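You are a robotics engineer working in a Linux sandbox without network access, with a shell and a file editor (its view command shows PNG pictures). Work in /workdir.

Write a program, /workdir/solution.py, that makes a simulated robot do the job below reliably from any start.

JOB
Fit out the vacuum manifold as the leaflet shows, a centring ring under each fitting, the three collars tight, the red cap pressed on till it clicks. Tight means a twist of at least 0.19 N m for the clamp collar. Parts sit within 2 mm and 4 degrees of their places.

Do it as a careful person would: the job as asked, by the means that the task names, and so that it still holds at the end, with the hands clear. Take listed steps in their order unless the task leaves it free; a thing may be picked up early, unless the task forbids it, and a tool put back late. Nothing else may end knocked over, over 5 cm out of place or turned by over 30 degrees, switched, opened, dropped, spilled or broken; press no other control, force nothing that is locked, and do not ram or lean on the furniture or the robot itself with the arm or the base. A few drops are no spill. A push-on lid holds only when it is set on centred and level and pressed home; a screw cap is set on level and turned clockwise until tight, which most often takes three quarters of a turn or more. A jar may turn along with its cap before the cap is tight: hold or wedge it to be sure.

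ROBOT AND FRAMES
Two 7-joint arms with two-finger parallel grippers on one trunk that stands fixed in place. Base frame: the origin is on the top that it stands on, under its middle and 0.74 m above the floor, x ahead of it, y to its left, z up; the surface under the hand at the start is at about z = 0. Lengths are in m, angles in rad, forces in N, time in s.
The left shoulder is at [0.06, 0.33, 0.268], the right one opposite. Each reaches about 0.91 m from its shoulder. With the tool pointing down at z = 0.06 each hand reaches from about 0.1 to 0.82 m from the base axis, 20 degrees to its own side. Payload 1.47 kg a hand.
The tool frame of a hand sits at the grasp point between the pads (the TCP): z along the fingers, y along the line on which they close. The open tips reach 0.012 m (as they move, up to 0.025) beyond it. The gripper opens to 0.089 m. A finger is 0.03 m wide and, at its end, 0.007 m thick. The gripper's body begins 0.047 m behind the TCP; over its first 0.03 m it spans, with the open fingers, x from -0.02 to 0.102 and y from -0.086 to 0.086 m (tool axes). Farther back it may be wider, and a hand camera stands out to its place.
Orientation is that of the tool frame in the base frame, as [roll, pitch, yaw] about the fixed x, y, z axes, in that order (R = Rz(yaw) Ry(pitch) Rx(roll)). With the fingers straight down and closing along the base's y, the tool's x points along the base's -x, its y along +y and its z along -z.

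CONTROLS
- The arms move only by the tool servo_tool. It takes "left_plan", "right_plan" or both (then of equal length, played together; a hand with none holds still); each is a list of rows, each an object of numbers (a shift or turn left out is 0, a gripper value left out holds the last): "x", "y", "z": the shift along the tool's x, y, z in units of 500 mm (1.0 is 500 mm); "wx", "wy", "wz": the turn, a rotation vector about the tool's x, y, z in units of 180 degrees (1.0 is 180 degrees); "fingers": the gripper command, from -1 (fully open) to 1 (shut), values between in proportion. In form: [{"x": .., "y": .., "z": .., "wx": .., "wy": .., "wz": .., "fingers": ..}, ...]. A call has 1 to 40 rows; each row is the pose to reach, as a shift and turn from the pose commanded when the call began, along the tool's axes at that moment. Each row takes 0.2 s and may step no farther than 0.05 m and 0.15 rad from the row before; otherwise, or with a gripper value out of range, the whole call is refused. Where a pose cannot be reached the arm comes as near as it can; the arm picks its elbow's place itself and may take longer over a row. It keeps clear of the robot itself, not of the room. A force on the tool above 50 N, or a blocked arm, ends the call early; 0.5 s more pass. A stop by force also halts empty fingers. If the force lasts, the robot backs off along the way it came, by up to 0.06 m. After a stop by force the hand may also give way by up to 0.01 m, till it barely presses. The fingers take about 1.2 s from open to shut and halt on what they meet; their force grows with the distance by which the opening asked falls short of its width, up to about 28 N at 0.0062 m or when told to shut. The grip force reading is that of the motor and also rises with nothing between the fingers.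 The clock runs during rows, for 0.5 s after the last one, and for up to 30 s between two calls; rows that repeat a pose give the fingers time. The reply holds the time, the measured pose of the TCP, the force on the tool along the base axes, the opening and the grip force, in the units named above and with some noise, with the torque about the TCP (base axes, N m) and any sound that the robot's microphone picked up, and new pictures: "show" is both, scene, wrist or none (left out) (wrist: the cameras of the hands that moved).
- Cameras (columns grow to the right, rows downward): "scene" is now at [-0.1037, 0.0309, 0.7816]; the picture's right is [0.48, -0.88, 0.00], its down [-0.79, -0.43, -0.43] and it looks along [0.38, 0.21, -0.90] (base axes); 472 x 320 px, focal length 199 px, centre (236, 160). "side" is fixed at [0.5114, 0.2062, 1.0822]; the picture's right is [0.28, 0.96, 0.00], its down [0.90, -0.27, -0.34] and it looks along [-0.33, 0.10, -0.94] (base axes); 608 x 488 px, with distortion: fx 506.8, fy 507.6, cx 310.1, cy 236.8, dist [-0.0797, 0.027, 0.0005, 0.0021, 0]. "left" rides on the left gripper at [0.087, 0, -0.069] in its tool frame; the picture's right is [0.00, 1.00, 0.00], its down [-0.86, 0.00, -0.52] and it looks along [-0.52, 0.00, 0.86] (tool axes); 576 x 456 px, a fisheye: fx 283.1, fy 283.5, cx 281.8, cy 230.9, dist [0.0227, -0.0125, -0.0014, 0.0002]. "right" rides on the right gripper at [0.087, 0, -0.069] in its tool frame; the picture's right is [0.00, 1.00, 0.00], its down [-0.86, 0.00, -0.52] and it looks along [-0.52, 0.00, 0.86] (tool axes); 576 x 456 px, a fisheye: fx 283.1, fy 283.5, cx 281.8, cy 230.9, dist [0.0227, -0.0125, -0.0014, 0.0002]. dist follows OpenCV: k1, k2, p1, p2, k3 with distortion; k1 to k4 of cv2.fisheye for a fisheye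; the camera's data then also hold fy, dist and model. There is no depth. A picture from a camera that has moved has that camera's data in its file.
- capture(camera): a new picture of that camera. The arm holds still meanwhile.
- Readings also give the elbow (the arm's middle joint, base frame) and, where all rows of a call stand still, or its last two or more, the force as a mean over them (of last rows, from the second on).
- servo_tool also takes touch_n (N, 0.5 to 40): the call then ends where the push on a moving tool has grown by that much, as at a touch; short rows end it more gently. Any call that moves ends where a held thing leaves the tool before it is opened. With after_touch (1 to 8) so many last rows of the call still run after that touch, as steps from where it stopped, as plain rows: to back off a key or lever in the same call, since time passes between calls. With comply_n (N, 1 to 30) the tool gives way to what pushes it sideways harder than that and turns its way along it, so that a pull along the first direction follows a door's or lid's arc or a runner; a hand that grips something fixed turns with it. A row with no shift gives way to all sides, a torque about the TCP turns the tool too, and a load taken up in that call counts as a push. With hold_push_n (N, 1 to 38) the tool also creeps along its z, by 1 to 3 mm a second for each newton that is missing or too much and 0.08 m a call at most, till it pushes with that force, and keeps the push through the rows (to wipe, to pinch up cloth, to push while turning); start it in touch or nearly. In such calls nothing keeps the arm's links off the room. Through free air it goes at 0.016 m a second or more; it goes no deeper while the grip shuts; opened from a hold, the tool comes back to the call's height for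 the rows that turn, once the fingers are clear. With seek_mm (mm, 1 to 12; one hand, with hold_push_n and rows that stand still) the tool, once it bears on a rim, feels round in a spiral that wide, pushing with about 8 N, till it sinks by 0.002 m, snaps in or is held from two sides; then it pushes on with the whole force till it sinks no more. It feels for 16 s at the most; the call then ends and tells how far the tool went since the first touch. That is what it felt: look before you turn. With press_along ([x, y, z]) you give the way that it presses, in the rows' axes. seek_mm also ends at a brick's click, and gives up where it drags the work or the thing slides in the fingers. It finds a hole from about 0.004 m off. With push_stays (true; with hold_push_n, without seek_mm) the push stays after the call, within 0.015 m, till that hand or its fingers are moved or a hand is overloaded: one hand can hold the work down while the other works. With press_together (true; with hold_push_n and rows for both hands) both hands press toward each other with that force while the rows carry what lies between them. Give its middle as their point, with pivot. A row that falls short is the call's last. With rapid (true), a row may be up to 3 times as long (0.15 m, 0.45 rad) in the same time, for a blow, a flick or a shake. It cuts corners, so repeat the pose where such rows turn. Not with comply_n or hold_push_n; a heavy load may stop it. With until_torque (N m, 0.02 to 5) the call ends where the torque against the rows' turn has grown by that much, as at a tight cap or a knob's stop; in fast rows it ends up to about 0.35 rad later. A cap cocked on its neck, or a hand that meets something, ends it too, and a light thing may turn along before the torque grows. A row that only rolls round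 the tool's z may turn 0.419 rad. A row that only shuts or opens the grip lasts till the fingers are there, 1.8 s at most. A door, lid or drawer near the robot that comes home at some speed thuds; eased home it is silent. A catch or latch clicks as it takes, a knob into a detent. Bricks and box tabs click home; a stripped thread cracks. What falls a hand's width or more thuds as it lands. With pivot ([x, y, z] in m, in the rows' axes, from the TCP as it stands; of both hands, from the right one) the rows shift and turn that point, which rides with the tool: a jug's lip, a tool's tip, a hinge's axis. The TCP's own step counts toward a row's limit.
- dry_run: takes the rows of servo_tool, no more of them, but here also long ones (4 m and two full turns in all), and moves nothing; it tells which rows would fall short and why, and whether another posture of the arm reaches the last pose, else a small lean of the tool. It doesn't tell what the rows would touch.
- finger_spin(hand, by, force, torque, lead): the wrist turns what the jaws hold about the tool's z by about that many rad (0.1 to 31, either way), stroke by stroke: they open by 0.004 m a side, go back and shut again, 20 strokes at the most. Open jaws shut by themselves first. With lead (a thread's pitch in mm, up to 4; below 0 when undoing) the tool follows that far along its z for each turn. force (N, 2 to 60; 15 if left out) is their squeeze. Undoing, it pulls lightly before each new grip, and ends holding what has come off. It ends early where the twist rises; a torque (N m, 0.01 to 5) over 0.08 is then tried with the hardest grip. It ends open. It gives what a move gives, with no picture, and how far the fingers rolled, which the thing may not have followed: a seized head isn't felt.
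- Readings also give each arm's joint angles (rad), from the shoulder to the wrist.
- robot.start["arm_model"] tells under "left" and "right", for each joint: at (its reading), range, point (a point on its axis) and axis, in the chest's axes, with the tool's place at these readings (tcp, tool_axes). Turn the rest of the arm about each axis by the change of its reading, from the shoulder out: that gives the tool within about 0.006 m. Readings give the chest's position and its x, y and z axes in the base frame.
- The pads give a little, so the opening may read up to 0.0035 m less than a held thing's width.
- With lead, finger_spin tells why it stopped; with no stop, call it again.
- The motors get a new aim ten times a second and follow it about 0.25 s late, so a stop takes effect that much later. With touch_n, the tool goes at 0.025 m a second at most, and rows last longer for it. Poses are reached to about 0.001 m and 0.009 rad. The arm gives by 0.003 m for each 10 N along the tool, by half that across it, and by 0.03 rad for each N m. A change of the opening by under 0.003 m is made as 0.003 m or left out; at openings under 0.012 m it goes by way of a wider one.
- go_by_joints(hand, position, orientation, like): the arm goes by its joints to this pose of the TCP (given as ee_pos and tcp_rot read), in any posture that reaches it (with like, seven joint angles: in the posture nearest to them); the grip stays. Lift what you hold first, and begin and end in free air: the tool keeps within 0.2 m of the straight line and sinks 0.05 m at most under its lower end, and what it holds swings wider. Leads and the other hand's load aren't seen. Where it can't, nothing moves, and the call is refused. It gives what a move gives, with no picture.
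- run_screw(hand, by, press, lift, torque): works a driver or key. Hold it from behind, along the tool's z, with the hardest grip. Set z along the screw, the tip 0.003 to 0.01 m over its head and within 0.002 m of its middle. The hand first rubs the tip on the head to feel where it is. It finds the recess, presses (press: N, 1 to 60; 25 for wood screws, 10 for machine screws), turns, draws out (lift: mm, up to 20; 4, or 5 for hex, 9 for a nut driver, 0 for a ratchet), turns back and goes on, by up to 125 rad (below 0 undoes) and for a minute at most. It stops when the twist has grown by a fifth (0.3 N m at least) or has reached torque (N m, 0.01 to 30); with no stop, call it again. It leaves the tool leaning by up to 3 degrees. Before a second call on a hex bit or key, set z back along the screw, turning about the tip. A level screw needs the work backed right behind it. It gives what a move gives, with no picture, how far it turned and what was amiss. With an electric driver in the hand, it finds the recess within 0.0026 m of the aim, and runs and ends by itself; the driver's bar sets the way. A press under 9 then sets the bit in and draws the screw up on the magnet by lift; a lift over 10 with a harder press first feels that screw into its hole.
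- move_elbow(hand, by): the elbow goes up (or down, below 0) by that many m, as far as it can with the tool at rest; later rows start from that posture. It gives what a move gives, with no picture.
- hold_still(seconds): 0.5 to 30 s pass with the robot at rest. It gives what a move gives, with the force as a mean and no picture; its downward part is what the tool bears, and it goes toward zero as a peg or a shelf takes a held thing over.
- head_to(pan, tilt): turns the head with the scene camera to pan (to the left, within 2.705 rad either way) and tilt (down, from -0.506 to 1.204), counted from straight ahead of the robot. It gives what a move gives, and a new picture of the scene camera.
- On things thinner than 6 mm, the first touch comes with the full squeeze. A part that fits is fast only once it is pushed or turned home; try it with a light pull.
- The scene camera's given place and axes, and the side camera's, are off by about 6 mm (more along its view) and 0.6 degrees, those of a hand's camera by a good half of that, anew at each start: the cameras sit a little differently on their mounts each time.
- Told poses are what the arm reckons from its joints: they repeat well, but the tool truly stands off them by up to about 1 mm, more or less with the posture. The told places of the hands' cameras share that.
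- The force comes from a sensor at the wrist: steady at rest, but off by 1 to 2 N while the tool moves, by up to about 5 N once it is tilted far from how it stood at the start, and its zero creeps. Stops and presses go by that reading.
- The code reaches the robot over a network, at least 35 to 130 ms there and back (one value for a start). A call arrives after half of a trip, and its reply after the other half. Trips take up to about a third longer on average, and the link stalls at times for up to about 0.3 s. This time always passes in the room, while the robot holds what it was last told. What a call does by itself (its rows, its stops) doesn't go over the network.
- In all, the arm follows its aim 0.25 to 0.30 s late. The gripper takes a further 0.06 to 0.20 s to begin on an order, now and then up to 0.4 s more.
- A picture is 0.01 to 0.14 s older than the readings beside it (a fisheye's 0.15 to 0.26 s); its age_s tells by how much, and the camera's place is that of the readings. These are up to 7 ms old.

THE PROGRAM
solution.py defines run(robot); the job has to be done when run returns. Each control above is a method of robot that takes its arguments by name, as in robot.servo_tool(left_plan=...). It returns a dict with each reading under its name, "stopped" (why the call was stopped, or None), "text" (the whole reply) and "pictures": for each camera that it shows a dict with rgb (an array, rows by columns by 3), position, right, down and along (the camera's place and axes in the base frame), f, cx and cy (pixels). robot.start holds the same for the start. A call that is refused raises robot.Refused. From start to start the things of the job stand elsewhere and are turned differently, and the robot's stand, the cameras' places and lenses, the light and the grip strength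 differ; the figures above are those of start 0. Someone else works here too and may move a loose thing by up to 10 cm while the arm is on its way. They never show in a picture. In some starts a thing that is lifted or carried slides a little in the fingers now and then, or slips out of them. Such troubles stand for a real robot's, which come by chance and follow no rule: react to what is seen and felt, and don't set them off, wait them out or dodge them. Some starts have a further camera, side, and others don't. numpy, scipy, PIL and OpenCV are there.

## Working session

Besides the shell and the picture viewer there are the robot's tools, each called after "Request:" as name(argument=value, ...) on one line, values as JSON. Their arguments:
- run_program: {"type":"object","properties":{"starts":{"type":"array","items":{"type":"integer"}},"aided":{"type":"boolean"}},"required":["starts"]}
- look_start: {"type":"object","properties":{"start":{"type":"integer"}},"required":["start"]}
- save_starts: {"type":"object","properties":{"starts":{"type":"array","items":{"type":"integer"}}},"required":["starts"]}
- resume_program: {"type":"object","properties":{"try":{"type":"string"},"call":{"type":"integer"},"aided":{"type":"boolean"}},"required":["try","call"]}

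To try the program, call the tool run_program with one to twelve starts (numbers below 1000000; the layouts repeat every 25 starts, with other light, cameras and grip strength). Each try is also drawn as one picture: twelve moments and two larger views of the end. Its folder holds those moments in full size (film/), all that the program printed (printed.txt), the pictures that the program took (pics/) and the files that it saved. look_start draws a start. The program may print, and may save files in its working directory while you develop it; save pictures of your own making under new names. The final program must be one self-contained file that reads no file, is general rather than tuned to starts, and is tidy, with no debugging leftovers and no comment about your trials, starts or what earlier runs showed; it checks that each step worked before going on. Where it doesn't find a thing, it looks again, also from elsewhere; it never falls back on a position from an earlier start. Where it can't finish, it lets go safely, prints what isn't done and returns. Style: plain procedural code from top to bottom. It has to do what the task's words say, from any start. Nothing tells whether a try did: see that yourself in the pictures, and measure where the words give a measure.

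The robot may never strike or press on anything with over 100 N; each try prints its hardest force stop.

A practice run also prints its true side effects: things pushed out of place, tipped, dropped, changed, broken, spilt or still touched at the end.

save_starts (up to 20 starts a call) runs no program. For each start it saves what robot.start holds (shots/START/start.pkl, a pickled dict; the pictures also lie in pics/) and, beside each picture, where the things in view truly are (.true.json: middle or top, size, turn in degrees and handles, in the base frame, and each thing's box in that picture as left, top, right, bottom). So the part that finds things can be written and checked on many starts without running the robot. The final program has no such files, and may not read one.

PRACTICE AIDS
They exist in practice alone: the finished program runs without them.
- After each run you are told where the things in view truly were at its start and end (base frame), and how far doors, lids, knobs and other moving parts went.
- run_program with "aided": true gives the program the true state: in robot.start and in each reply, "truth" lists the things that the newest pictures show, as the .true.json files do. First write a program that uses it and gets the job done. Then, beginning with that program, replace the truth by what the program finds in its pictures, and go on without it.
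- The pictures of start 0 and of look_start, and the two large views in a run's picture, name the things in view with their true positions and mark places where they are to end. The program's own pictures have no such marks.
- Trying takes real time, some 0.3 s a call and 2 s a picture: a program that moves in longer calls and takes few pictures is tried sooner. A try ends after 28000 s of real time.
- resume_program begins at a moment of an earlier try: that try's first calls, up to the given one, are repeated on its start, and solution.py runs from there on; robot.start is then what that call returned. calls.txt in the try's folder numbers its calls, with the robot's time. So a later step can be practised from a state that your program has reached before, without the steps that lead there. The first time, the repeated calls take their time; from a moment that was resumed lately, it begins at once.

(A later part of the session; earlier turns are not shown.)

```bash
cd /workdir && cat src/h_hand.py src/j_run.py
```

```text
# ---------------------------------------------------------------- taking and setting down

TRIES_ROUND = [radius * rot_z(angle)[:, 0] for radius, first in ((0.0012, 0), (0.0024, 0.5))
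               for angle in first + np.arange(6) * np.pi / 3]


def point_of(job, hand, local):
    place, axes = tool_pose(job, hand)
    return place + axes @ local


def bring(job, hand, local, target, **options):
    """Take a point that rides with the tool to a target, allowing for how far the arm falls short of its aim."""
    return servo(job, hand, job.aim[hand][0] + target - point_of(job, hand, local), **options)


def shift_by(job, hand, shift, **options):
    return servo(job, hand, job.aim[hand][0] + shift, **options)


def rise(job, hand):
    """Go back up to where the hand began to come down."""
    if job.back_out[hand] is not None:
        servo(job, hand, job.back_out[hand], step=0.012)
        if norm(tool_pose(job, hand)[0] - job.back_out[hand]) > 0.01:
            servo(job, hand, job.back_out[hand], step=0.012)
    job.back_out[hand] = None


def holds(job, hand):
    return abs(reading(job, hand, "width") - job.grip[hand].width) < 0.006 and not job.let_slip


def check_held(job, hand):
    if not holds(job, hand):
        raise Setback(f"the {job.grip[hand].part.kind} slipped out of the fingers")


def take(job, way, onward):
    """Pick a part up. False if things are not as they were seen, so that another plan is needed."""
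    hand, part, local = way.hand, way.grip.part, way.grip.foot
    travel(job, hand, way.above, [way.near, onward.above, onward.near])
    set_opening(job, hand, way.grip.width + job.slack)
    view = look(job, hand)
    if not recheck(job, view if port_under(job, part.foot) is not None else mask_furniture(job, view), part):
        return False
    job.back_out[hand] = job.aim[hand][0]
    bring(job, hand, local, part.foot + way.shift)
    for target, step in ((part.foot + 0.008 * unit(way.shift), 0.005), (part.foot, 0.002)):
        bring(job, hand, local, target, step=step, touch_n=6)
        if norm(point_of(job, hand, local) - target) > 0.004:
            raise Setback(f"the fingers met something on their way to the {part.kind}")
    view = look(job, hand)
    here, nearby = (fit_outline(view, part.kind, part.foot, part.axis, reach)[0] for reach in (0.0025, 0.009))
    note("near %.2f/%.2f" % (here, nearby))
    if here < max(0.45 * LEAST[part.kind][1], 0.6 * nearby):
        raise Setback(f"the {part.kind} is not between the fingers")
    place, axes = tool_pose(job, hand)
    width = set_opening(job, hand, 0)
    if abs(width - way.grip.width) > 0.004:
        raise Setback(f"the fingers did not get the {part.kind}")
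    job.grip[hand] = grip_at(part, (part.foot - place) @ axes * [1, 0, 1], way.grip.axis, way.grip.lean)
    part.foot, job.let_slip = None, False
    shift_by(job, hand, 0.007 * UP, step=0.004)
    check_held(job, hand)
    rise(job, hand)
    check_held(job, hand)
    return True


def refit_grip(job, hand, view):
    """Allow for a part that has slid down in the fingers; one that has turned in them has to be taken anew."""
    grip, (place, axes) = job.grip[hand], tool_pose(job, hand)
    pads = (tip_reach(grip.width) - 0.004) * UP
    fits = []
    for tilt in (0, -0.1, 0.1, -0.2, 0.2, -0.35, 0.35):
        foot, axis = place + axes @ (pads + rot_y(tilt) @ (grip.foot - pads)), axes @ rot_y(tilt) @ grip.axis
        match, slid = fit_outline(view, grip.part.kind, foot - 0.006 * UP, axis, 0.011, np.array([UP, 0.2 * axes[:, 1]]))
        fits.append((match + 0.07 * (tilt == 0), tilt, slid - foot, (slid - place) @ axes, axis @ axes))
    match, tilt, slide, foot, axis = max(fits, key=lambda fit: fit[0])
    note("grip %.2f" % match, tilt or "", 1000 * slide[2:])
    if match > 0.25 and (tilt or abs(slide[2]) > 0.0012):
        job.grip[hand] = grip_at(grip.part, foot * [1, 0, 1], axis, grip.lean - tilt)
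    if match > 0.25 and tilt:
        raise Setback(f"the {grip.part.kind} has turned in the fingers")


def seat_in(job, view, hand, port):
    """The middle of a port, measured on the topmost thing that the next part has to go over."""
    stack = sorted(stack_on(job, port), key=lambda part: part.foot[2] + SHAPES[part.kind].height)
    kind, level = (stack[-1].kind, stack[-1].foot[2]) if stack else ("port", BORE_Z)
    kind = "clamped nozzle" if any(part.fast for part in stack) else kind
    guess = np.append(port_place(job.manifold_for[hand], port)[:2], level)
    grip, (place, axes) = job.grip[hand], tool_pose(job, hand)
    view = hidden_by(view, part_balls(grip.part.kind, place + axes @ grip.foot, axes @ grip.axis, around=18))
    shown = share_shown(view, kind, guess)
    match, foot = fit_outline(view, kind, guess, reach=0.004)
    note("seat %.2f/%.1f" % (match, shown), 1000 * (foot - guess)[:2])
    if shown > 0.4 and match > (0.27 if kind in ("port", "ring") else 0.19) and norm(foot - guess) < 0.003:
        return foot
    if shown < 0.4 or kind == "clamped nozzle" or kind not in ("port", "ring") and match > 0.13:
        return guess
    if stack:
        stack[-1].port = None
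    raise Setback(f"port {port + 1} does not look as it should")


def lower_onto(job, hand, seat, free_to):
    """Lower the held part till it touches, and try round about if it stays high."""
    def touch_down(spot):
        bring(job, hand, job.grip[hand].foot, spot - 0.004 * UP, step=0.001, touch_n=3)
        check_held(job, hand)
        note("touch", 1000 * (point_of(job, hand, job.grip[hand].foot) - seat))
        return point_of(job, hand, job.grip[hand].foot)[2] - seat[2]

    def move_over(spot, height, **options):
        bring(job, hand, job.grip[hand].foot, np.append(spot[:2], height), **options)
        check_held(job, hand)

    move_over(seat, point_of(job, hand, job.grip[hand].foot)[2])
    for step in (0.005, 0.002):
        move_over(seat, free_to, step=step, touch_n=6)
    tried = [(touch_down(seat), np.zeros(3))]
    if tried[0][0] > 0.0018:
        refit_grip(job, hand, look(job, hand))
        tried = [(point_of(job, hand, job.grip[hand].foot)[2] - seat[2], np.zeros(3))]
    for offset in TRIES_ROUND + [None]:
        if tried[-1][0] < max(0.0018, tried[0][0] - 0.002) and tried[-1][0] < 0.004:
            return
        offset = min(tried, key=lambda trial: trial[0] + 0.3 * norm(trial[1]))[1] if offset is None else offset
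        shift_by(job, hand, 0.003 * UP)
        move_over(seat + offset, point_of(job, hand, job.grip[hand].foot)[2])
        tried.append((touch_down(seat + offset), offset))
    if tried[-1][0] > 0.007:
        raise Setback(f"the {job.grip[hand].part.kind} does not go down on its seat")


def let_go(job, hand):
    grip, job.grip[hand] = job.grip[hand], None
    axis = tool_pose(job, hand)[1] @ grip.axis
    grip.part.foot, grip.part.axis = point_of(job, hand, grip.foot), UP if axis[2] > 0.97 else axis
    set_opening(job, hand, grip.width + job.slack)
    rise(job, hand)


def check_seated(job, hand, part, seat, port):
    view = look(job, hand)
    match, foot = fit_outline(view, part.kind, seat, reach=0.005)
    note("set %.2f" % match, 1000 * (foot - seat)[:2])
    if match < 0.75 * LEAST[part.kind][1] or norm(foot - seat) > 0.002:
        raise Setback(f"the {part.kind} does not sit right on port {port + 1}")
    part.foot, part.axis, part.port, part.fallen = foot, UP, port, False


def put_on(job, way, port):
    hand, part = way.hand, way.grip.part
    travel(job, hand, way.above, [way.near])
    check_held(job, hand)
    view = look(job, hand)
    refit_grip(job, hand, view)
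    seat = np.append(seat_in(job, view, hand, port)[:2], SEAT_Z[part.kind])
    job.back_out[hand] = job.aim[hand][0]
    try:
        lower_onto(job, hand, seat, max(seat[2] + 0.009, stack_top(job, port) + (0.004 if part.kind == "cap" else -0.009)))
        let_go(job, hand)
    except Setback:
        if holds(job, hand):
            raise
        free_hand(job, hand)
    check_seated(job, hand, part, seat, port)


def put_down(job, way):
    """Set the held part on the table; one that does not stand upright there will be looked for anew."""
    hand, part = way.hand, way.grip.part
    travel(job, hand, way.above, [way.near])
    job.back_out[hand] = job.aim[hand][0]
    for height, step, touch in ((0.012, 0.005, 6), (-0.004, 0.001, 3)):
        check_held(job, hand)
        bring(job, hand, job.grip[hand].foot, way.foot + height * UP, step=step, touch_n=touch)
    let_go(job, hand)
    job.last_seen = part.foot
    part.foot, part.fallen = (part.foot * [1, 1, 0], False) if part.axis[2] == 1 else (None, True)


def push_out(job, part, way):
    """Push a part out of a corner with the shut fingers; it will be looked for anew."""
    hand = way.hand
    set_opening(job, hand, 0)
    travel(job, hand, way.above, [way.near])
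    job.last_seen, part.foot, part.fallen = part.foot + way.push, None, True
    job.back_out[hand] = job.aim[hand][0]
    if not bring(job, hand, np.zeros(3), way.place, step=0.005, touch_n=5)["stopped"]:
        behind = job.aim[hand][0]
        shift_by(job, hand, way.push, step=0.003, touch_n=6)
        servo(job, hand, behind, step=0.008)
    rise(job, hand)


def free_hand(job, hand):
    """Leave a hand empty and clear of the table: set down what it holds, or note where it lost it."""
    grip = job.grip[hand]
    if grip and not holds(job, hand):
        job.last_seen, grip.part.fallen, job.grip[hand] = point_of(job, hand, grip.foot), True, None
    if not job.grip[hand] and job.back_out[hand] is not None:
        set_opening(job, hand, min(max(reading(job, hand, "width"), job.opened_to[hand]), FULL_WIDTH))
    rise(job, hand)
    if job.grip[hand]:
        way = way_to_table(job, hand, grip, tool_pose(job, hand)[0])
        if not way:
            raise Setback(f"no room to set the {grip.part.kind} down")
        put_down(job, way)


def move_on(job, kind, port):
    """Bring a part of this kind to a port, or work towards that: stand it up, or get room round it."""
    if lost_parts(job):
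        search(job, [], job.last_seen)
    loose = [part for part in job.parts if part.port is None]
    wanted = sorted((part for part in loose if part.kind == kind), key=lambda part: norm((part.foot - port_place(job.manifold, port))[:2]))
    neighbours = sorted((part for part in loose if part.kind != kind and norm(part.foot - wanted[0].foot) < 0.11),
                        key=lambda part: norm(part.foot - wanted[0].foot))
    plan = next(filter(None, (plan_move(job, part, port if part.kind == kind else None) for part in wanted + neighbours)), None)
    if not plan:
        way = port_under(job, wanted[0].foot) is None and plan_push(job, wanted[0])
        note("<<push>>", bool(way))
        if way:
            return push_out(job, wanted[0], way)
        job.last_seen, wanted[0].foot, wanted[0].fallen = wanted[0].foot, None, True
        raise Setback(f"no hand gets at the {kind}")
    way, onward, direct = plan
    note("%s%d %s c%.1f l%.2f>%.2f" % (way.grip.part.kind, port, way.hand[0], way.cost + onward.cost, np.arccos(-way.axes[2, 2]), way.grip.lean), "" if direct else "<<stage>>")
    if take(job, way, onward):
        if direct:
            put_on(job, onward, port)
        else:
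            put_down(job, onward)


# ---------------------------------------------------------------- the job

PORT_NAMES = ("GAUGE", "VENT", "PUMP")
STEPS = [("ring", 0), ("ring", 1), ("ring", 2), ("gauge", 0), ("valve", 1), ("nozzle", 2),
         ("collar", 0), ("collar", 1), ("collar", 2), ("cap", 2)]


def get_bearings(job):
    for hand in HANDS:
        job.aim[hand] = tool_pose(job, hand)
        stand_up(job, hand)
    for last_try in (False, False, True):
        try:
            if not job.manifold_for:
                find_furniture(job)
            views = []
            for hand in sorted(HANDS, key=lambda hand: -norm(SHOULDER[hand][:2] - job.manifold[:2])):
                views += calibrate(job, hand)
            search(job, [mask_furniture(job, view) for view in views])
            return note_stand(job)
        except Setback as trouble:
            if last_try:
                raise
            note("SET:", trouble)
            print(f"Setback: {trouble}.")


def open_steps(job):
    """The steps (kind, port, part if it is there already) that are still to be done, in the leaflet's order."""
    steps = [(kind, port, next((part for part in stack_on(job, port) if part.kind == kind), None)) for kind, port in STEPS]
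    return [(kind, port, part) for kind, port, part in steps if not part or kind in ("collar", "cap") and not part.fast]


def work_through(job):
    rounds = dict.fromkeys(STEPS, 0)
    while open_steps(job):
        kind, port, part = open_steps(job)[0]
        rounds[kind, port] += 1
        if rounds[kind, port] > 16:
            raise Setback(f"too many tries with the {kind}")
        try:
            for hand in HANDS:
                free_hand(job, hand)
            if not part:
                move_on(job, kind, port)
            elif kind == "collar":
                tighten(job, part)
            else:
                press_home(job, part)
        except (Setback, job.robot.Refused) as trouble:
            note("SET:", trouble)
            print(f"Setback: {trouble}.")
            job.shunned.append(job.last_goal)
            rounds[kind, port] += 2 * isinstance(trouble, Missing)


def run(robot):
    job = SimpleNamespace(
        robot=robot, state=dict(robot.start), aim={}, parts=[Part(kind) for kind in KIT], stand=None, manifold_for={},
        parked=dict.fromkeys(HANDS, True), grip=dict.fromkeys(HANDS), back_out=dict.fromkeys(HANDS),
        opened_to=dict.fromkeys(HANDS, FULL_WIDTH), last_seen=None, let_slip=False, margin=0.004, slack=0.016,
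        trail=dict.fromkeys(HANDS), last_goal=PARKED, shunned=[], rng=np.random.default_rng(0),
        mount_error={camera: np.zeros(6) for camera in HANDS + ("scene",)})
    try:
        get_bearings(job)
        work_through(job)
    except (Setback, robot.Refused) as trouble:
        print(f"Giving up: {trouble}.")
    for hand in HANDS:
        try:
            free_hand(job, hand)
            if not job.parked[hand]:
                park(job, hand)
        except (Setback, robot.Refused) as trouble:
            print(f"Setback: {trouble}.")
    left = ", ".join(f"{kind} on {PORT_NAMES[port]}" for kind, port, _ in open_steps(job))
    print(f"Not done: {left}." if left else "The manifold is fitted out.")
```

```bash
cd /workdir && cat src/b_move.py src/d_parts.py src/i_finish.py
```

```text
# ---------------------------------------------------------------- moving

PARKED = np.array([0.0, -0.4, 0.0, 0.9, 0.0, 2.3, 0.0])


class Setback(Exception):
    """A step did not work out as planned."""


class Missing(Setback):
    """A part was looked for in vain."""


def order(job, control, **arguments):
    reply = getattr(job.robot, control)(**arguments)
    job.state.update(reply)
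    job.let_slip |= "left the tool" in (reply.get("stopped") or "")
    return reply


def reading(job, hand, name):
    return np.array(job.state[f"{hand}_{name}"], float)


def tool_pose(job, hand):
    return reading(job, hand, "ee_pos"), Rotation.from_euler("xyz", reading(job, hand, "tcp_rot")).as_matrix()


def servo(job, hand, place, axes=None, step=0.02, turn_step=0.12, rest=0, **options):
    """Take the tool straight to a pose. Rows count from the pose last commanded, which job.aim tracks."""
    from_place, from_axes = job.aim[hand]
    axes = from_axes if axes is None else axes
    shift, turn = (place - from_place) @ from_axes, to_rotvec(from_axes.T @ axes)
    count = int(np.clip(np.ceil(max(norm(shift) / step, norm(turn) / turn_step)), 1, 40 - rest))
    shares = np.append(np.arange(1, count + 1) / count, np.ones(rest))
    rows = [dict(zip(("x", "y", "z", "wx", "wy", "wz"), (share * np.append(shift / 0.5, turn / np.pi)).tolist()))
            for share in shares]
    reply = order(job, "servo_tool", **{f"{hand}_plan": rows}, **options)
    job.aim[hand] = (np.array(place, float), axes)
    if reply["stopped"] and "on the row's line" in reply["stopped"]:
        way = unit(place - from_place)
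        job.aim[hand] = (from_place + way * ((tool_pose(job, hand)[0] - from_place) @ way), axes)
    elif reply["stopped"]:
        job.aim[hand] = tool_pose(job, hand)
    return reply


def set_opening(job, hand, width):
    """Open the fingers to a width, or shut them for 0, and return the width that they reach."""
    order(job, "servo_tool", **{f"{hand}_plan": [{"fingers": float(np.clip(1 - 2 * width / FULL_WIDTH, -1, 1))}]})
    job.opened_to[hand] = width or job.opened_to[hand]
    return float(reading(job, hand, "width"))


def go_by_joints(job, hand, start, goal):
    """One straight leg in joint space; halved where the tool would stray far, or where the robot refuses it."""
    track = frames(hand, np.linspace(start, goal, 21))[7][0]
    place, axes = frames(hand, goal)[7]
    reply = None
    if gap_to_capsule(track, track[0], track[-1], 0).max() < 0.12 and track[:, 2].min() > track[[0, -1], 2].min() - 0.03:
        try:
            reply = order(job, "go_by_joints", hand=hand, position=place.tolist(), like=goal.tolist(),
                          orientation=Rotation.from_matrix(axes).as_euler("xyz").tolist())
            job.aim[hand] = tool_pose(job, hand) if reply["stopped"] else (place, axes)
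        except job.robot.Refused as why:
            note("<<refused", hand, goal.round(1).tolist(), place.round(2).tolist(), str(why)[:150], ">>")
            reply = servo(job, hand, place, axes) if norm(goal - start) < 0.3 else None
    if reply is None:
        go_by_joints(job, hand, start, (start + goal) / 2)
        go_by_joints(job, hand, (start + goal) / 2, goal)
    elif reply["stopped"]:
        raise Setback(f"the {hand} arm {reply['stopped']}")


def stand_up(job, hand):
    """Draw an arm up over its own base, where it hides little and is out of the other's way."""
    place, axes = job.aim[hand]
    servo(job, hand, np.append(place[:2], max(place[2], 0.40)), step=0.04)
    joints = reading(job, hand, "joint angles")
    go_by_joints(job, hand, joints, PARKED + joints * [1, 0, 0, 0, 0, 0, 0.5])


# ---------------------------------------------------------------- the parts

def round_shape(section, rims, walls):
    """A turned part, from millimetres: its half section (r, z), its rims (r, z, rounding) and walls (r, z, z)."""
    solid = np.zeros((320, 120), np.uint8)
    cv2.fillPoly(solid, [np.round(4 * np.array(section)).astype(np.int32)], 1)
    solid = cv2.erode(solid, np.ones((3, 3)), borderType=cv2.BORDER_REPLICATE)
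    radius, height = np.max(section, 0) / 1000
    steps = [(r / 1000, z / 1000) for r, z in section if not any(p >= r and q >= z and (p, q) != (r, z) for p, q in section)]
    return SimpleNamespace(solid=solid > 0, rims=np.array(rims) / 1000, walls=np.reshape(walls, (-1, 3)) / 1000,
                           radius=radius, height=height, steps=steps, section=np.array(section) / 1000)


FLANGE = [(0, 0), (20, 0), (20, 5), (12, 5)]
FLANGE_RIMS = [(20, 0.5, 0), (20, 5, 0), (13.3, 0, 0)]
RING = [(10.5, 0), (13, 0), (13, 3.5), (16.3, 3.5), (17.5, 5), (16.3, 6.5), (13, 6.5), (13, 10), (10.5, 10)]
SHAPES = {
    "port": round_shape([(0, 0), (20.5, 0), (20.5, 4), (14, 4), (14, 0)], [(10.3, 0, 0)], []),
    "ring": round_shape(RING, [(15, 5.1, 2.7), (13, 9.7, 0), (10.4, 9.7, 0)], []),
    "tipped ring": round_shape(RING, [(15.6, 5, 2), (15.6, 5, -2), (13.3, 3.3, 0), (13.3, 6.7, 0)], []),
    "gauge": round_shape(FLANGE + [(12, 20), (15, 21), (15, 66), (13.5, 69), (0, 69)],
                         FLANGE_RIMS + [(14.7, 21, 0), (13.5, 69, 0)], [(15, 22, 65)]),
    "valve": round_shape(FLANGE + [(12, 37), (13.3, 38), (13.3, 53), (12.2, 55), (0, 55)],
                         FLANGE_RIMS + [(13.2, 38, 0), (12.2, 55, 0)], [(13.3, 39, 53)]),
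    "nozzle": round_shape(FLANGE + [(12, 26), (6.3, 31), (6.1, 54.3), (0, 54.3)],
                          FLANGE_RIMS + [(12, 26, 0), (6.5, 30.5, 0), (6.1, 54.3, 0)], [(12, 8, 25), (6.5, 32, 52)]),
    "collar": round_shape([(21, 0), (26.7, 0), (26.7, 22), (16.3, 22), (16.3, 15), (21, 15)],
                          [(26.8, 0.7, 0), (26.6, 21.8, 0), (16.3, 21.5, 0), (21, 0.3, 0), (16.3, 15.3, 0)], [(26.7, 2, 21)]),
    "cap": round_shape([(0, 0), (10.5, 0), (10.5, 21.5), (5, 23), (0, 23)],
                       [(10.5, 0.5, 0), (10.3, 21.5, 0), (7.4, 0, 0)], [(10.5, 2, 21)]),
    "clamped nozzle": round_shape([(0, 0), (26.7, 0), (26.7, 11), (12, 11), (12, 26), (6.3, 31), (6.1, 54.3), (0, 54.3)],
                                  [(26.6, 10.8, 0), (12, 26, 0), (6.5, 30.5, 0), (6.1, 54.3, 0)], [(12, 12, 25), (6.5, 32, 52)])}
# What gives a part away: weights of red, green and blue (or edges), its height, and annuli (from, to, weight).
DARK = (-1 / 3, -1 / 3, -1 / 3)
CLUES = {"ring": (DARK, 0.005, [(0.0135, 0.0175, 1), (0.021, 0.026, -0.5), (0, 0.012, -0.5)]),
         "gauge": ((-0.5, -0.5, 1), 0.062, [(0, 0.012, 1), (0.034, 0.042, -1)]),
         "valve": ((-0.5, 1, -0.5), 0.05, [(0, 0.011, 1), (0.028, 0.036, -1)]),
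         "nozzle": (None, 0.008, [(0, 0.022, 2), (0.036, 0.046, -2)]),
         "collar": (DARK, 0.014, [(0.016, 0.024, 1), (0.036, 0.042, -1)]),
         "cap": ((1, -0.5, -0.5), 0.015, [(0, 0.008, 1), (0.02, 0.028, -1)])}
LEAST_COLOUR = {"ring": 0.5, "gauge": 0.1, "valve": 0.1, "collar": 0.35, "cap": 0.4}
YAWS = np.arange(24) * np.pi / 12
CIRCLE = rot_z(YAWS)[:, :, 0]
PEG_Z = 0.016
PEGS = np.array([[-0.07, 0, 0], [0.07, 0, 0]])
# Angles from upright at which a fallen part may come to rest.
TILTS = {"ring": (0, 0.35, 0.7, 1.1, np.pi / 2), "gauge": (0, 1.65, np.pi), "valve": (0, 1.7, np.pi), "nozzle": (0, 1.85),
         "collar": (0, 0.35, np.pi / 2, np.pi - 0.35, np.pi), "cap": (0, np.pi / 2, np.pi)}


def axes_along(axis):
    """Some frame whose z is this axis."""
    first = unit(np.cross([0.6, 0.8, 0.013], axis))
    return np.stack([first, np.cross(axis, first), axis], -1)


def outline(kind, foot, axis, eye):
    """Points, and directions, of the edges that a part shows to an eye."""
    shape, axes = SHAPES["tipped ring" if kind == "ring" and axis[2] < 0.7 else kind], axes_along(axis)
    eye = (eye - foot) @ axes
    points, tangents = [], []
    for radius, z, rounding in shape.rims:
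        out = rot_z(np.linspace(0, 2 * np.pi, int(radius / 0.0003), endpoint=False))[:, :, 0]
        tangents.append(np.cross(UP, out))
        points.append(radius * out + z * UP + rounding * unit(np.cross(tangents[-1], eye - radius * out - z * UP)))
    for radius, low, high in shape.walls:
        heights = np.arange(low, high, 0.0016)[:, None]
        for side in (1, -1) if norm(eye[:2]) > 1.2 * radius else ():
            out = rot_z(np.arctan2(eye[1], eye[0]) + side * np.arccos(radius / norm(eye[:2])))[:, 0]
            points.append(radius * out + heights * UP)
            tangents.append(np.tile(UP, (len(heights), 1)))
    points, tangents = np.concatenate(points), np.concatenate(tangents)
    probes = points[:, None] + unit(eye - points)[:, None] * np.geomspace(0.0015, 0.07, 24)[:, None]
    rows, columns = (probes[..., 2] * 4000).astype(int), (norm(probes[..., :2]) * 4000).astype(int)
    free = ~(shape.solid[np.clip(rows, 0, 319), np.minimum(columns, 119)] & (rows > 1)).any(1)
    return foot + points[free] @ axes.T, tangents[free] @ axes.T


def share_shown(view, kind, foot, axis=UP):
    return in_sight(view, outline(kind, foot, axis, view.place)[0]).mean()


def edge_match(view, points, tangents, shifts, soft=False):
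    """For each shift of an outline, how well the picture's edges run along it; and its length in pixels."""
    pixels = project(view, points + shifts[:, None])
    way = project(view, points + 0.001 * tangents) - project(view, points)
    length = norm(way)
    way = unit(way)
    edges = sample(view.soft_edges if soft else view.edges, pixels)
    along = edges[..., 0] * (way[:, 1] ** 2 - way[:, 0] ** 2) - edges[..., 1] * 2 * way[:, 0] * way[:, 1]
    return along @ length / (1.05 * length.sum() + 1e-6), 1.6 * length.sum()


def fit_outline(view, kind, foot, axis=UP, reach=0.008, ways=np.eye(3)[:2]):
    """Shift a part along two ways till its outline lies on the picture's edges; gives the match and its foot."""
    pixel = norm(foot - view.place) / view.focal[0]
    score = 0.0
    for reach, step in ((reach, pixel), (1.5 * pixel, pixel / 6)):
        points, tangents = outline(kind, foot, axis, view.place)
        seen = in_sight(view, points)
        if seen.mean() < 0.3:
            return 0.0, foot
        shifts = level_grid((0, 0), reach, step)[..., :2].reshape(-1, 2) @ ways
        scores, _ = edge_match(view, points[seen], tangents[seen], shifts)
        score, foot = scores.max(), foot + shifts[scores.argmax()]
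    return score, foot


def weight_of(view, points):
    """How much a picture counts for these points: more from near and from above, nothing where they are hidden."""
    offset = view.place - points
    return in_sight(view, points) * (offset[..., 2] > 0.45 * norm(offset)) * (view.focal[0] / 283 * 0.25 / norm(offset)) ** 2


def clue_map(views, kind, points, step):
    """How much each place of a level grid looks like such a part, over several pictures."""
    mix, _, annuli = CLUES[kind]
    total, weights = np.zeros(points.shape[:2]), np.full(points.shape[:2], 0.03)
    for view in views:
        weight = weight_of(view, points)
        if weight.any():
            layer = sample(norm(view.edges) if mix is None else view.colour @ np.float32(mix), project(view, points))
            free = (weight > 0).astype(np.float32)
            shares = [ring_mean(free, inner, outer, step) for inner, outer, _ in annuli]
            clue = sum(factor * ring_mean(layer * free, inner, outer, step) / (share + 1e-3)
                       for (inner, outer, factor), share in zip(annuli, shares))
            weight = weight * (shares[0] > 0.5) * (np.min(shares, 0) > 0.3)
            total, weights = total + weight * clue, weights + weight
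    return total / weights


def colour_fits(views, kind, foot, axis):
    """Whether pictures show the part's own colour where it is thought to be."""
    mix, height, annuli = CLUES[kind]
    if mix is None:
        return True
    core = foot + (np.mean(annuli[0][:2]) * CIRCLE + height * UP) @ axes_along(axis).T
    inside, outside = (np.mean([np.median(sample(view.colour, project(view, points)) @ mix) for view in views])
                       for points in (core, core.mean(0) + 0.04 * CIRCLE))
    return inside - outside > LEAST_COLOUR[kind]


def confirm(views, kind, foot, axis=UP, reach=0.008):
    """Fit a part in the three pictures that show it best; gives the mean match and its foot."""
    body = foot + np.linspace(0, SHAPES[kind].height, 3)[:, None] * axis
    weights = np.array([weight_of(view, body).mean() for view in views])
    best = [k for k in np.argsort(-weights)[:3] if weights[k] > max(0.1, weights.max() / 3)]
    if not best:
        return 0.0, foot
    scores, feet = zip(*(fit_outline(views[k], kind, foot, axis, reach) for k in best))
    return np.average(scores, weights=weights[best]), np.average(feet, 0, weights[best] * (np.array(scores) + 1e-3) ** 2)


def rest_height(kind, axis):
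    """Height of a part's foot over the surface on which it rests with this axis."""
    radius, z = SHAPES[kind].section.T
    return (radius * norm(axis[:2]) - z * axis[2]).max()


def likely_axes(kind):
    size = max(SHAPES[kind].radius, SHAPES[kind].height / 2)
    axes = []
    for tilt in TILTS[kind]:
        count = 1 + int(2 * np.pi * abs(np.sin(tilt)) * size / 0.006)
        axes += list(rot_z(np.arange(count) * 2 * np.pi / count) @ [np.sin(tilt), 0, np.cos(tilt)])
    return axes


def evidence(view, kind, middle, axis, shifts, soft=False):
    """For each shift of a part, the length of edges in a picture that it explains, less those that are missing."""
    points, tangents = outline(kind, middle - axis * SHAPES[kind].height / 2, axis, view.place)
    seen = np.flatnonzero(in_sight(view, points))[::2 if soft else 1]
    if len(seen) < 10:
        return np.zeros(len(shifts))
    match, length = edge_match(view, points[seen], tangents[seen], shifts, soft)
    return (match - (0.12 if soft else 0.2)) * length


def polish(views, kind, middle, axis):
    """Move and tip a part till it fits several pictures best; gives the evidence, its middle and its axis."""
    cube = np.array(list(itertools.product((0, -1, 1), repeat=3)))
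    size = max(SHAPES[kind].radius, SHAPES[kind].height / 2)
    for step in (0.003, 0.002, 0.002, 0.001, 0.001, 0.001, 0.0005, 0.0005):
        axes = unit(axis + np.array([[0, 0], [1, 0], [-1, 0], [0, 1], [0, -1]]) @ axes_along(axis).T[:2] * step / size)
        scores = np.array([sum(evidence(view, kind, middle, tipped, step * cube, step > 0.001) for view in views) for tipped in axes])
        best = np.unravel_index(scores.argmax(), scores.shape)
        axis, middle = axes[best[0]], middle + step * cube[best[1]]
    return scores.max(), middle, axis


def shows_mouth(view, foot, axis):
    """Whether the cap's dark mouth is seen at the end that is taken for its top."""
    top, circle = foot + SHAPES["cap"].height * axis, CIRCLE @ axes_along(axis).T
    rim, hole = (np.median(sample(view.colour, project(view, top + radius * circle))[:, 0]) for radius in (0.009, 0.003))
    return unit(view.place - top) @ axis > 0.25 and rim - hole > 0.3


def turned_over(kind, foot, axis):
    return foot + SHAPES[kind].height * axis, -axis


def best_pose(views, kind, starts):
    """The best pose (match, foot, axis) that polishing some (middle, axis) leads to."""
    half = SHAPES[kind].height / 2
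    _, middle, axis = max((polish(views, kind, *start) for start in starts), key=lambda found: found[0])
    match = np.mean([fit_outline(view, kind, middle - half * axis, axis, reach=0.001)[0] for view in views])
    if kind == "ring" and axis[2] < 0 or kind == "cap" and any(shows_mouth(view, middle - half * axis, axis) for view in views):
        axis = -axis
    if abs(axis[2]) > 0.99:
        axis = np.sign(axis[2]) * UP
    return match, middle - half * axis, axis


def pose_in(views, kind, spot, reach):
    """The pose (match, foot, axis) in which a part that has fallen near a spot fits some pictures best."""
    half, trials = SHAPES[kind].height / 2, []
    for axis in likely_axes(kind):
        middle = spot + (rest_height(kind, axis) + half * axis[2]) * UP
        total, normal, moment = 0.0, 0.02 * np.outer(UP, UP), 0.02 * middle[2] * UP
        for view in views:
            shifts = level_grid((0, 0), reach, 2 * norm(middle - view.place) / view.focal[0]).reshape(-1, 3)
            scores = evidence(view, kind, middle, axis, shifts, soft=True)
            seen_at = middle + shifts[scores.argmax()]
            across = np.eye(3) - np.outer(unit(seen_at - view.place), unit(seen_at - view.place))
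            total, normal, moment = total + scores.max(), normal + across, moment + across @ seen_at
        trials.append((total, np.linalg.solve(normal, moment), axis))
    starts = [trial[1:] for trial in sorted(trials, key=lambda trial: -trial[0])[:2 * len(views)]]
    starts += [(middle, -axis) for middle, axis in starts[:2] if kind in ("cap", "collar")]
    return best_pose(views, kind, starts)


# ---------------------------------------------------------------- tightening and pressing

TURNING_Z = 0.105
TURNING_OPENING = 0.063
LEAD = 0.00037
WANTED_TWIST = 0.26
LEAST_TWIST = 0.215


def way_to_turn(job, collar):
    """A way down to a collar with room for a long clockwise stroke."""
    options = []
    for hand, yaw in itertools.product(HANDS, YAWS):
        room = room_for(job, hand, [collar.port] + stack_on(job, collar.port))
        way = way_out(job, hand, (np.append(collar.foot[:2], TURNING_Z), pointing_down(yaw)), [0.11 * UP], room, TURNING_OPENING, None)
        if way:
            sweep = way.near + np.arange(13)[:, None] * 0.2 * np.eye(7)[6] * SIGN[hand][6]
            free = (clearance(hand, sweep, room, TURNING_OPENING) > 0.004) & (np.abs(sweep[:, 6]) < 2.7)
            way.sweep = sweep[:np.append(free, False).argmin()]
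            if len(way.sweep) > 4:
                options.append((way.cost + 20 / len(way.sweep), len(options), way))
    for _, _, way in sorted(options)[:8]:
        if parked_choice(job, OTHER[way.hand], [way.above, *way.sweep[::3]])[1] > 0.003:
            return way
    raise Setback(f"no room to turn the collar on port {collar.port + 1}")


def twist_home(job, hand):
    """Turn on in small steps till the twist is high enough or rises no more; gives the highest twist."""
    highest = 0.0
    for _ in range(25):
        highest = max(highest, reading(job, hand, "ft_torque")[2] - job.idle_twist)
        note("%.2f" % (reading(job, hand, "ft_torque")[2] - job.idle_twist))
        if highest > WANTED_TWIST:
            break
        place, axes = job.aim[hand]
        servo(job, hand, place, axes @ rot_z(0.03), rest=2)
    return highest


def tighten(job, collar):
    way = way_to_turn(job, collar)
    hand, stroke = way.hand, 0.2 * (len(way.sweep) - 1)
    travel(job, hand, way.above, way.sweep[::3])
    set_opening(job, hand, TURNING_OPENING)
    match, foot = fit_outline(look(job, hand), "collar", collar.foot, reach=0.004)
    note("turn %s %.1f %.2f" % (hand[0], stroke, match), 1000 * (foot - collar.foot)[:2])
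    if match < 0.6 * LEAST["collar"][1]:
        raise Setback(f"the collar on port {collar.port + 1} is not as it was left")
    start = np.append(foot[:2], TURNING_Z)
    job.back_out[hand] = job.aim[hand][0]
    bring(job, hand, np.zeros(3), start + way.shift)
    for target in (start + 0.01 * UP, start):
        if bring(job, hand, np.zeros(3), target, step=0.005, touch_n=6)["stopped"]:
            raise Setback("the fingers met something on their way to the collar")
    start, turned, twist = job.aim[hand][0], 0.0, 0.0
    while turned < 30 and twist < LEAST_TWIST:
        job.idle_twist = order(job, "hold_still", seconds=0.5)[f"{hand}_ft_torque"][2]
        if abs(set_opening(job, hand, 0) - HOLD["collar"][1]) > 0.004:
            raise Setback("the fingers did not get the collar")
        reply = servo(job, hand, start - LEAD * stroke * UP, way.axes @ rot_z(stroke), turn_step=0.12, until_torque=0.12)
        turned += max(to_rotvec(way.axes.T @ tool_pose(job, hand)[1])[2], 0.5)
        if reply["stopped"]:
            note("stop %.1f" % turned)
            twist = twist_home(job, hand)
        set_opening(job, hand, TURNING_OPENING)
        servo(job, hand, start, way.axes, turn_step=0.4)
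    rise(job, hand)
    if twist < LEAST_TWIST:
        raise Setback(f"the collar on port {collar.port + 1} does not get tight")
    collar.foot, collar.fast = np.append(collar.foot[:2], 0.067), True


def clicked(reply):
    return any("heard" in line and ("snap" in line or "click" in line) for line in reply["text"].splitlines())


def press_home(job, cap):
    """Press on the cap with the shut fingers till it clicks."""
    top = cap.foot + SHAPES["cap"].height * UP
    tips = tip_reach(0) * UP
    ways = [way_out(job, hand, (top + tips, pointing_down(yaw)), [0.07 * UP], room_for(job, hand, stack_on(job, cap.port)), 0.0, None)
            for hand, yaw in itertools.product(HANDS, YAWS)]
    way = min((way for way in ways if way), key=lambda way: way.cost, default=None)
    if not way:
        raise Setback("no hand gets over the cap")
    hand = way.hand
    travel(job, hand, way.above, [way.near])
    match, foot = fit_outline(look(job, hand), "cap", cap.foot, reach=0.005)
    if match < LEAST["cap"][1]:
        cap.port = None
        raise Setback("the cap is no longer on the nozzle")
    top = np.append(foot[:2], top[2])
    set_opening(job, hand, 0)
    job.back_out[hand] = job.aim[hand][0]
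    for height in (0.06, 0.012, 0.006):
        bring(job, hand, tips, top + height * UP, step=0.005, touch_n=6, rest=2)
    idle = reading(job, hand, "force")
    reply = bring(job, hand, tips, top - 0.004 * UP, step=0.001, touch_n=3)
    note("cap touch", 1000 * (point_of(job, hand, tips) - top))
    for _ in range(25):
        force = reading(job, hand, "force") - idle
        if clicked(reply) or force[2] > 44:
            break
        reply = shift_by(job, hand, 0.0002 * force * [1, 1, 0] - 0.0015 * UP, rest=2)
    note("%.0f/%.0f@%.1f" % (force[2], norm(force[:2]), 1000 * (point_of(job, hand, tips) - top)[2]))
    rise(job, hand)
    if not clicked(reply):
        raise Setback("the cap did not click")
    cap.fast = True
```

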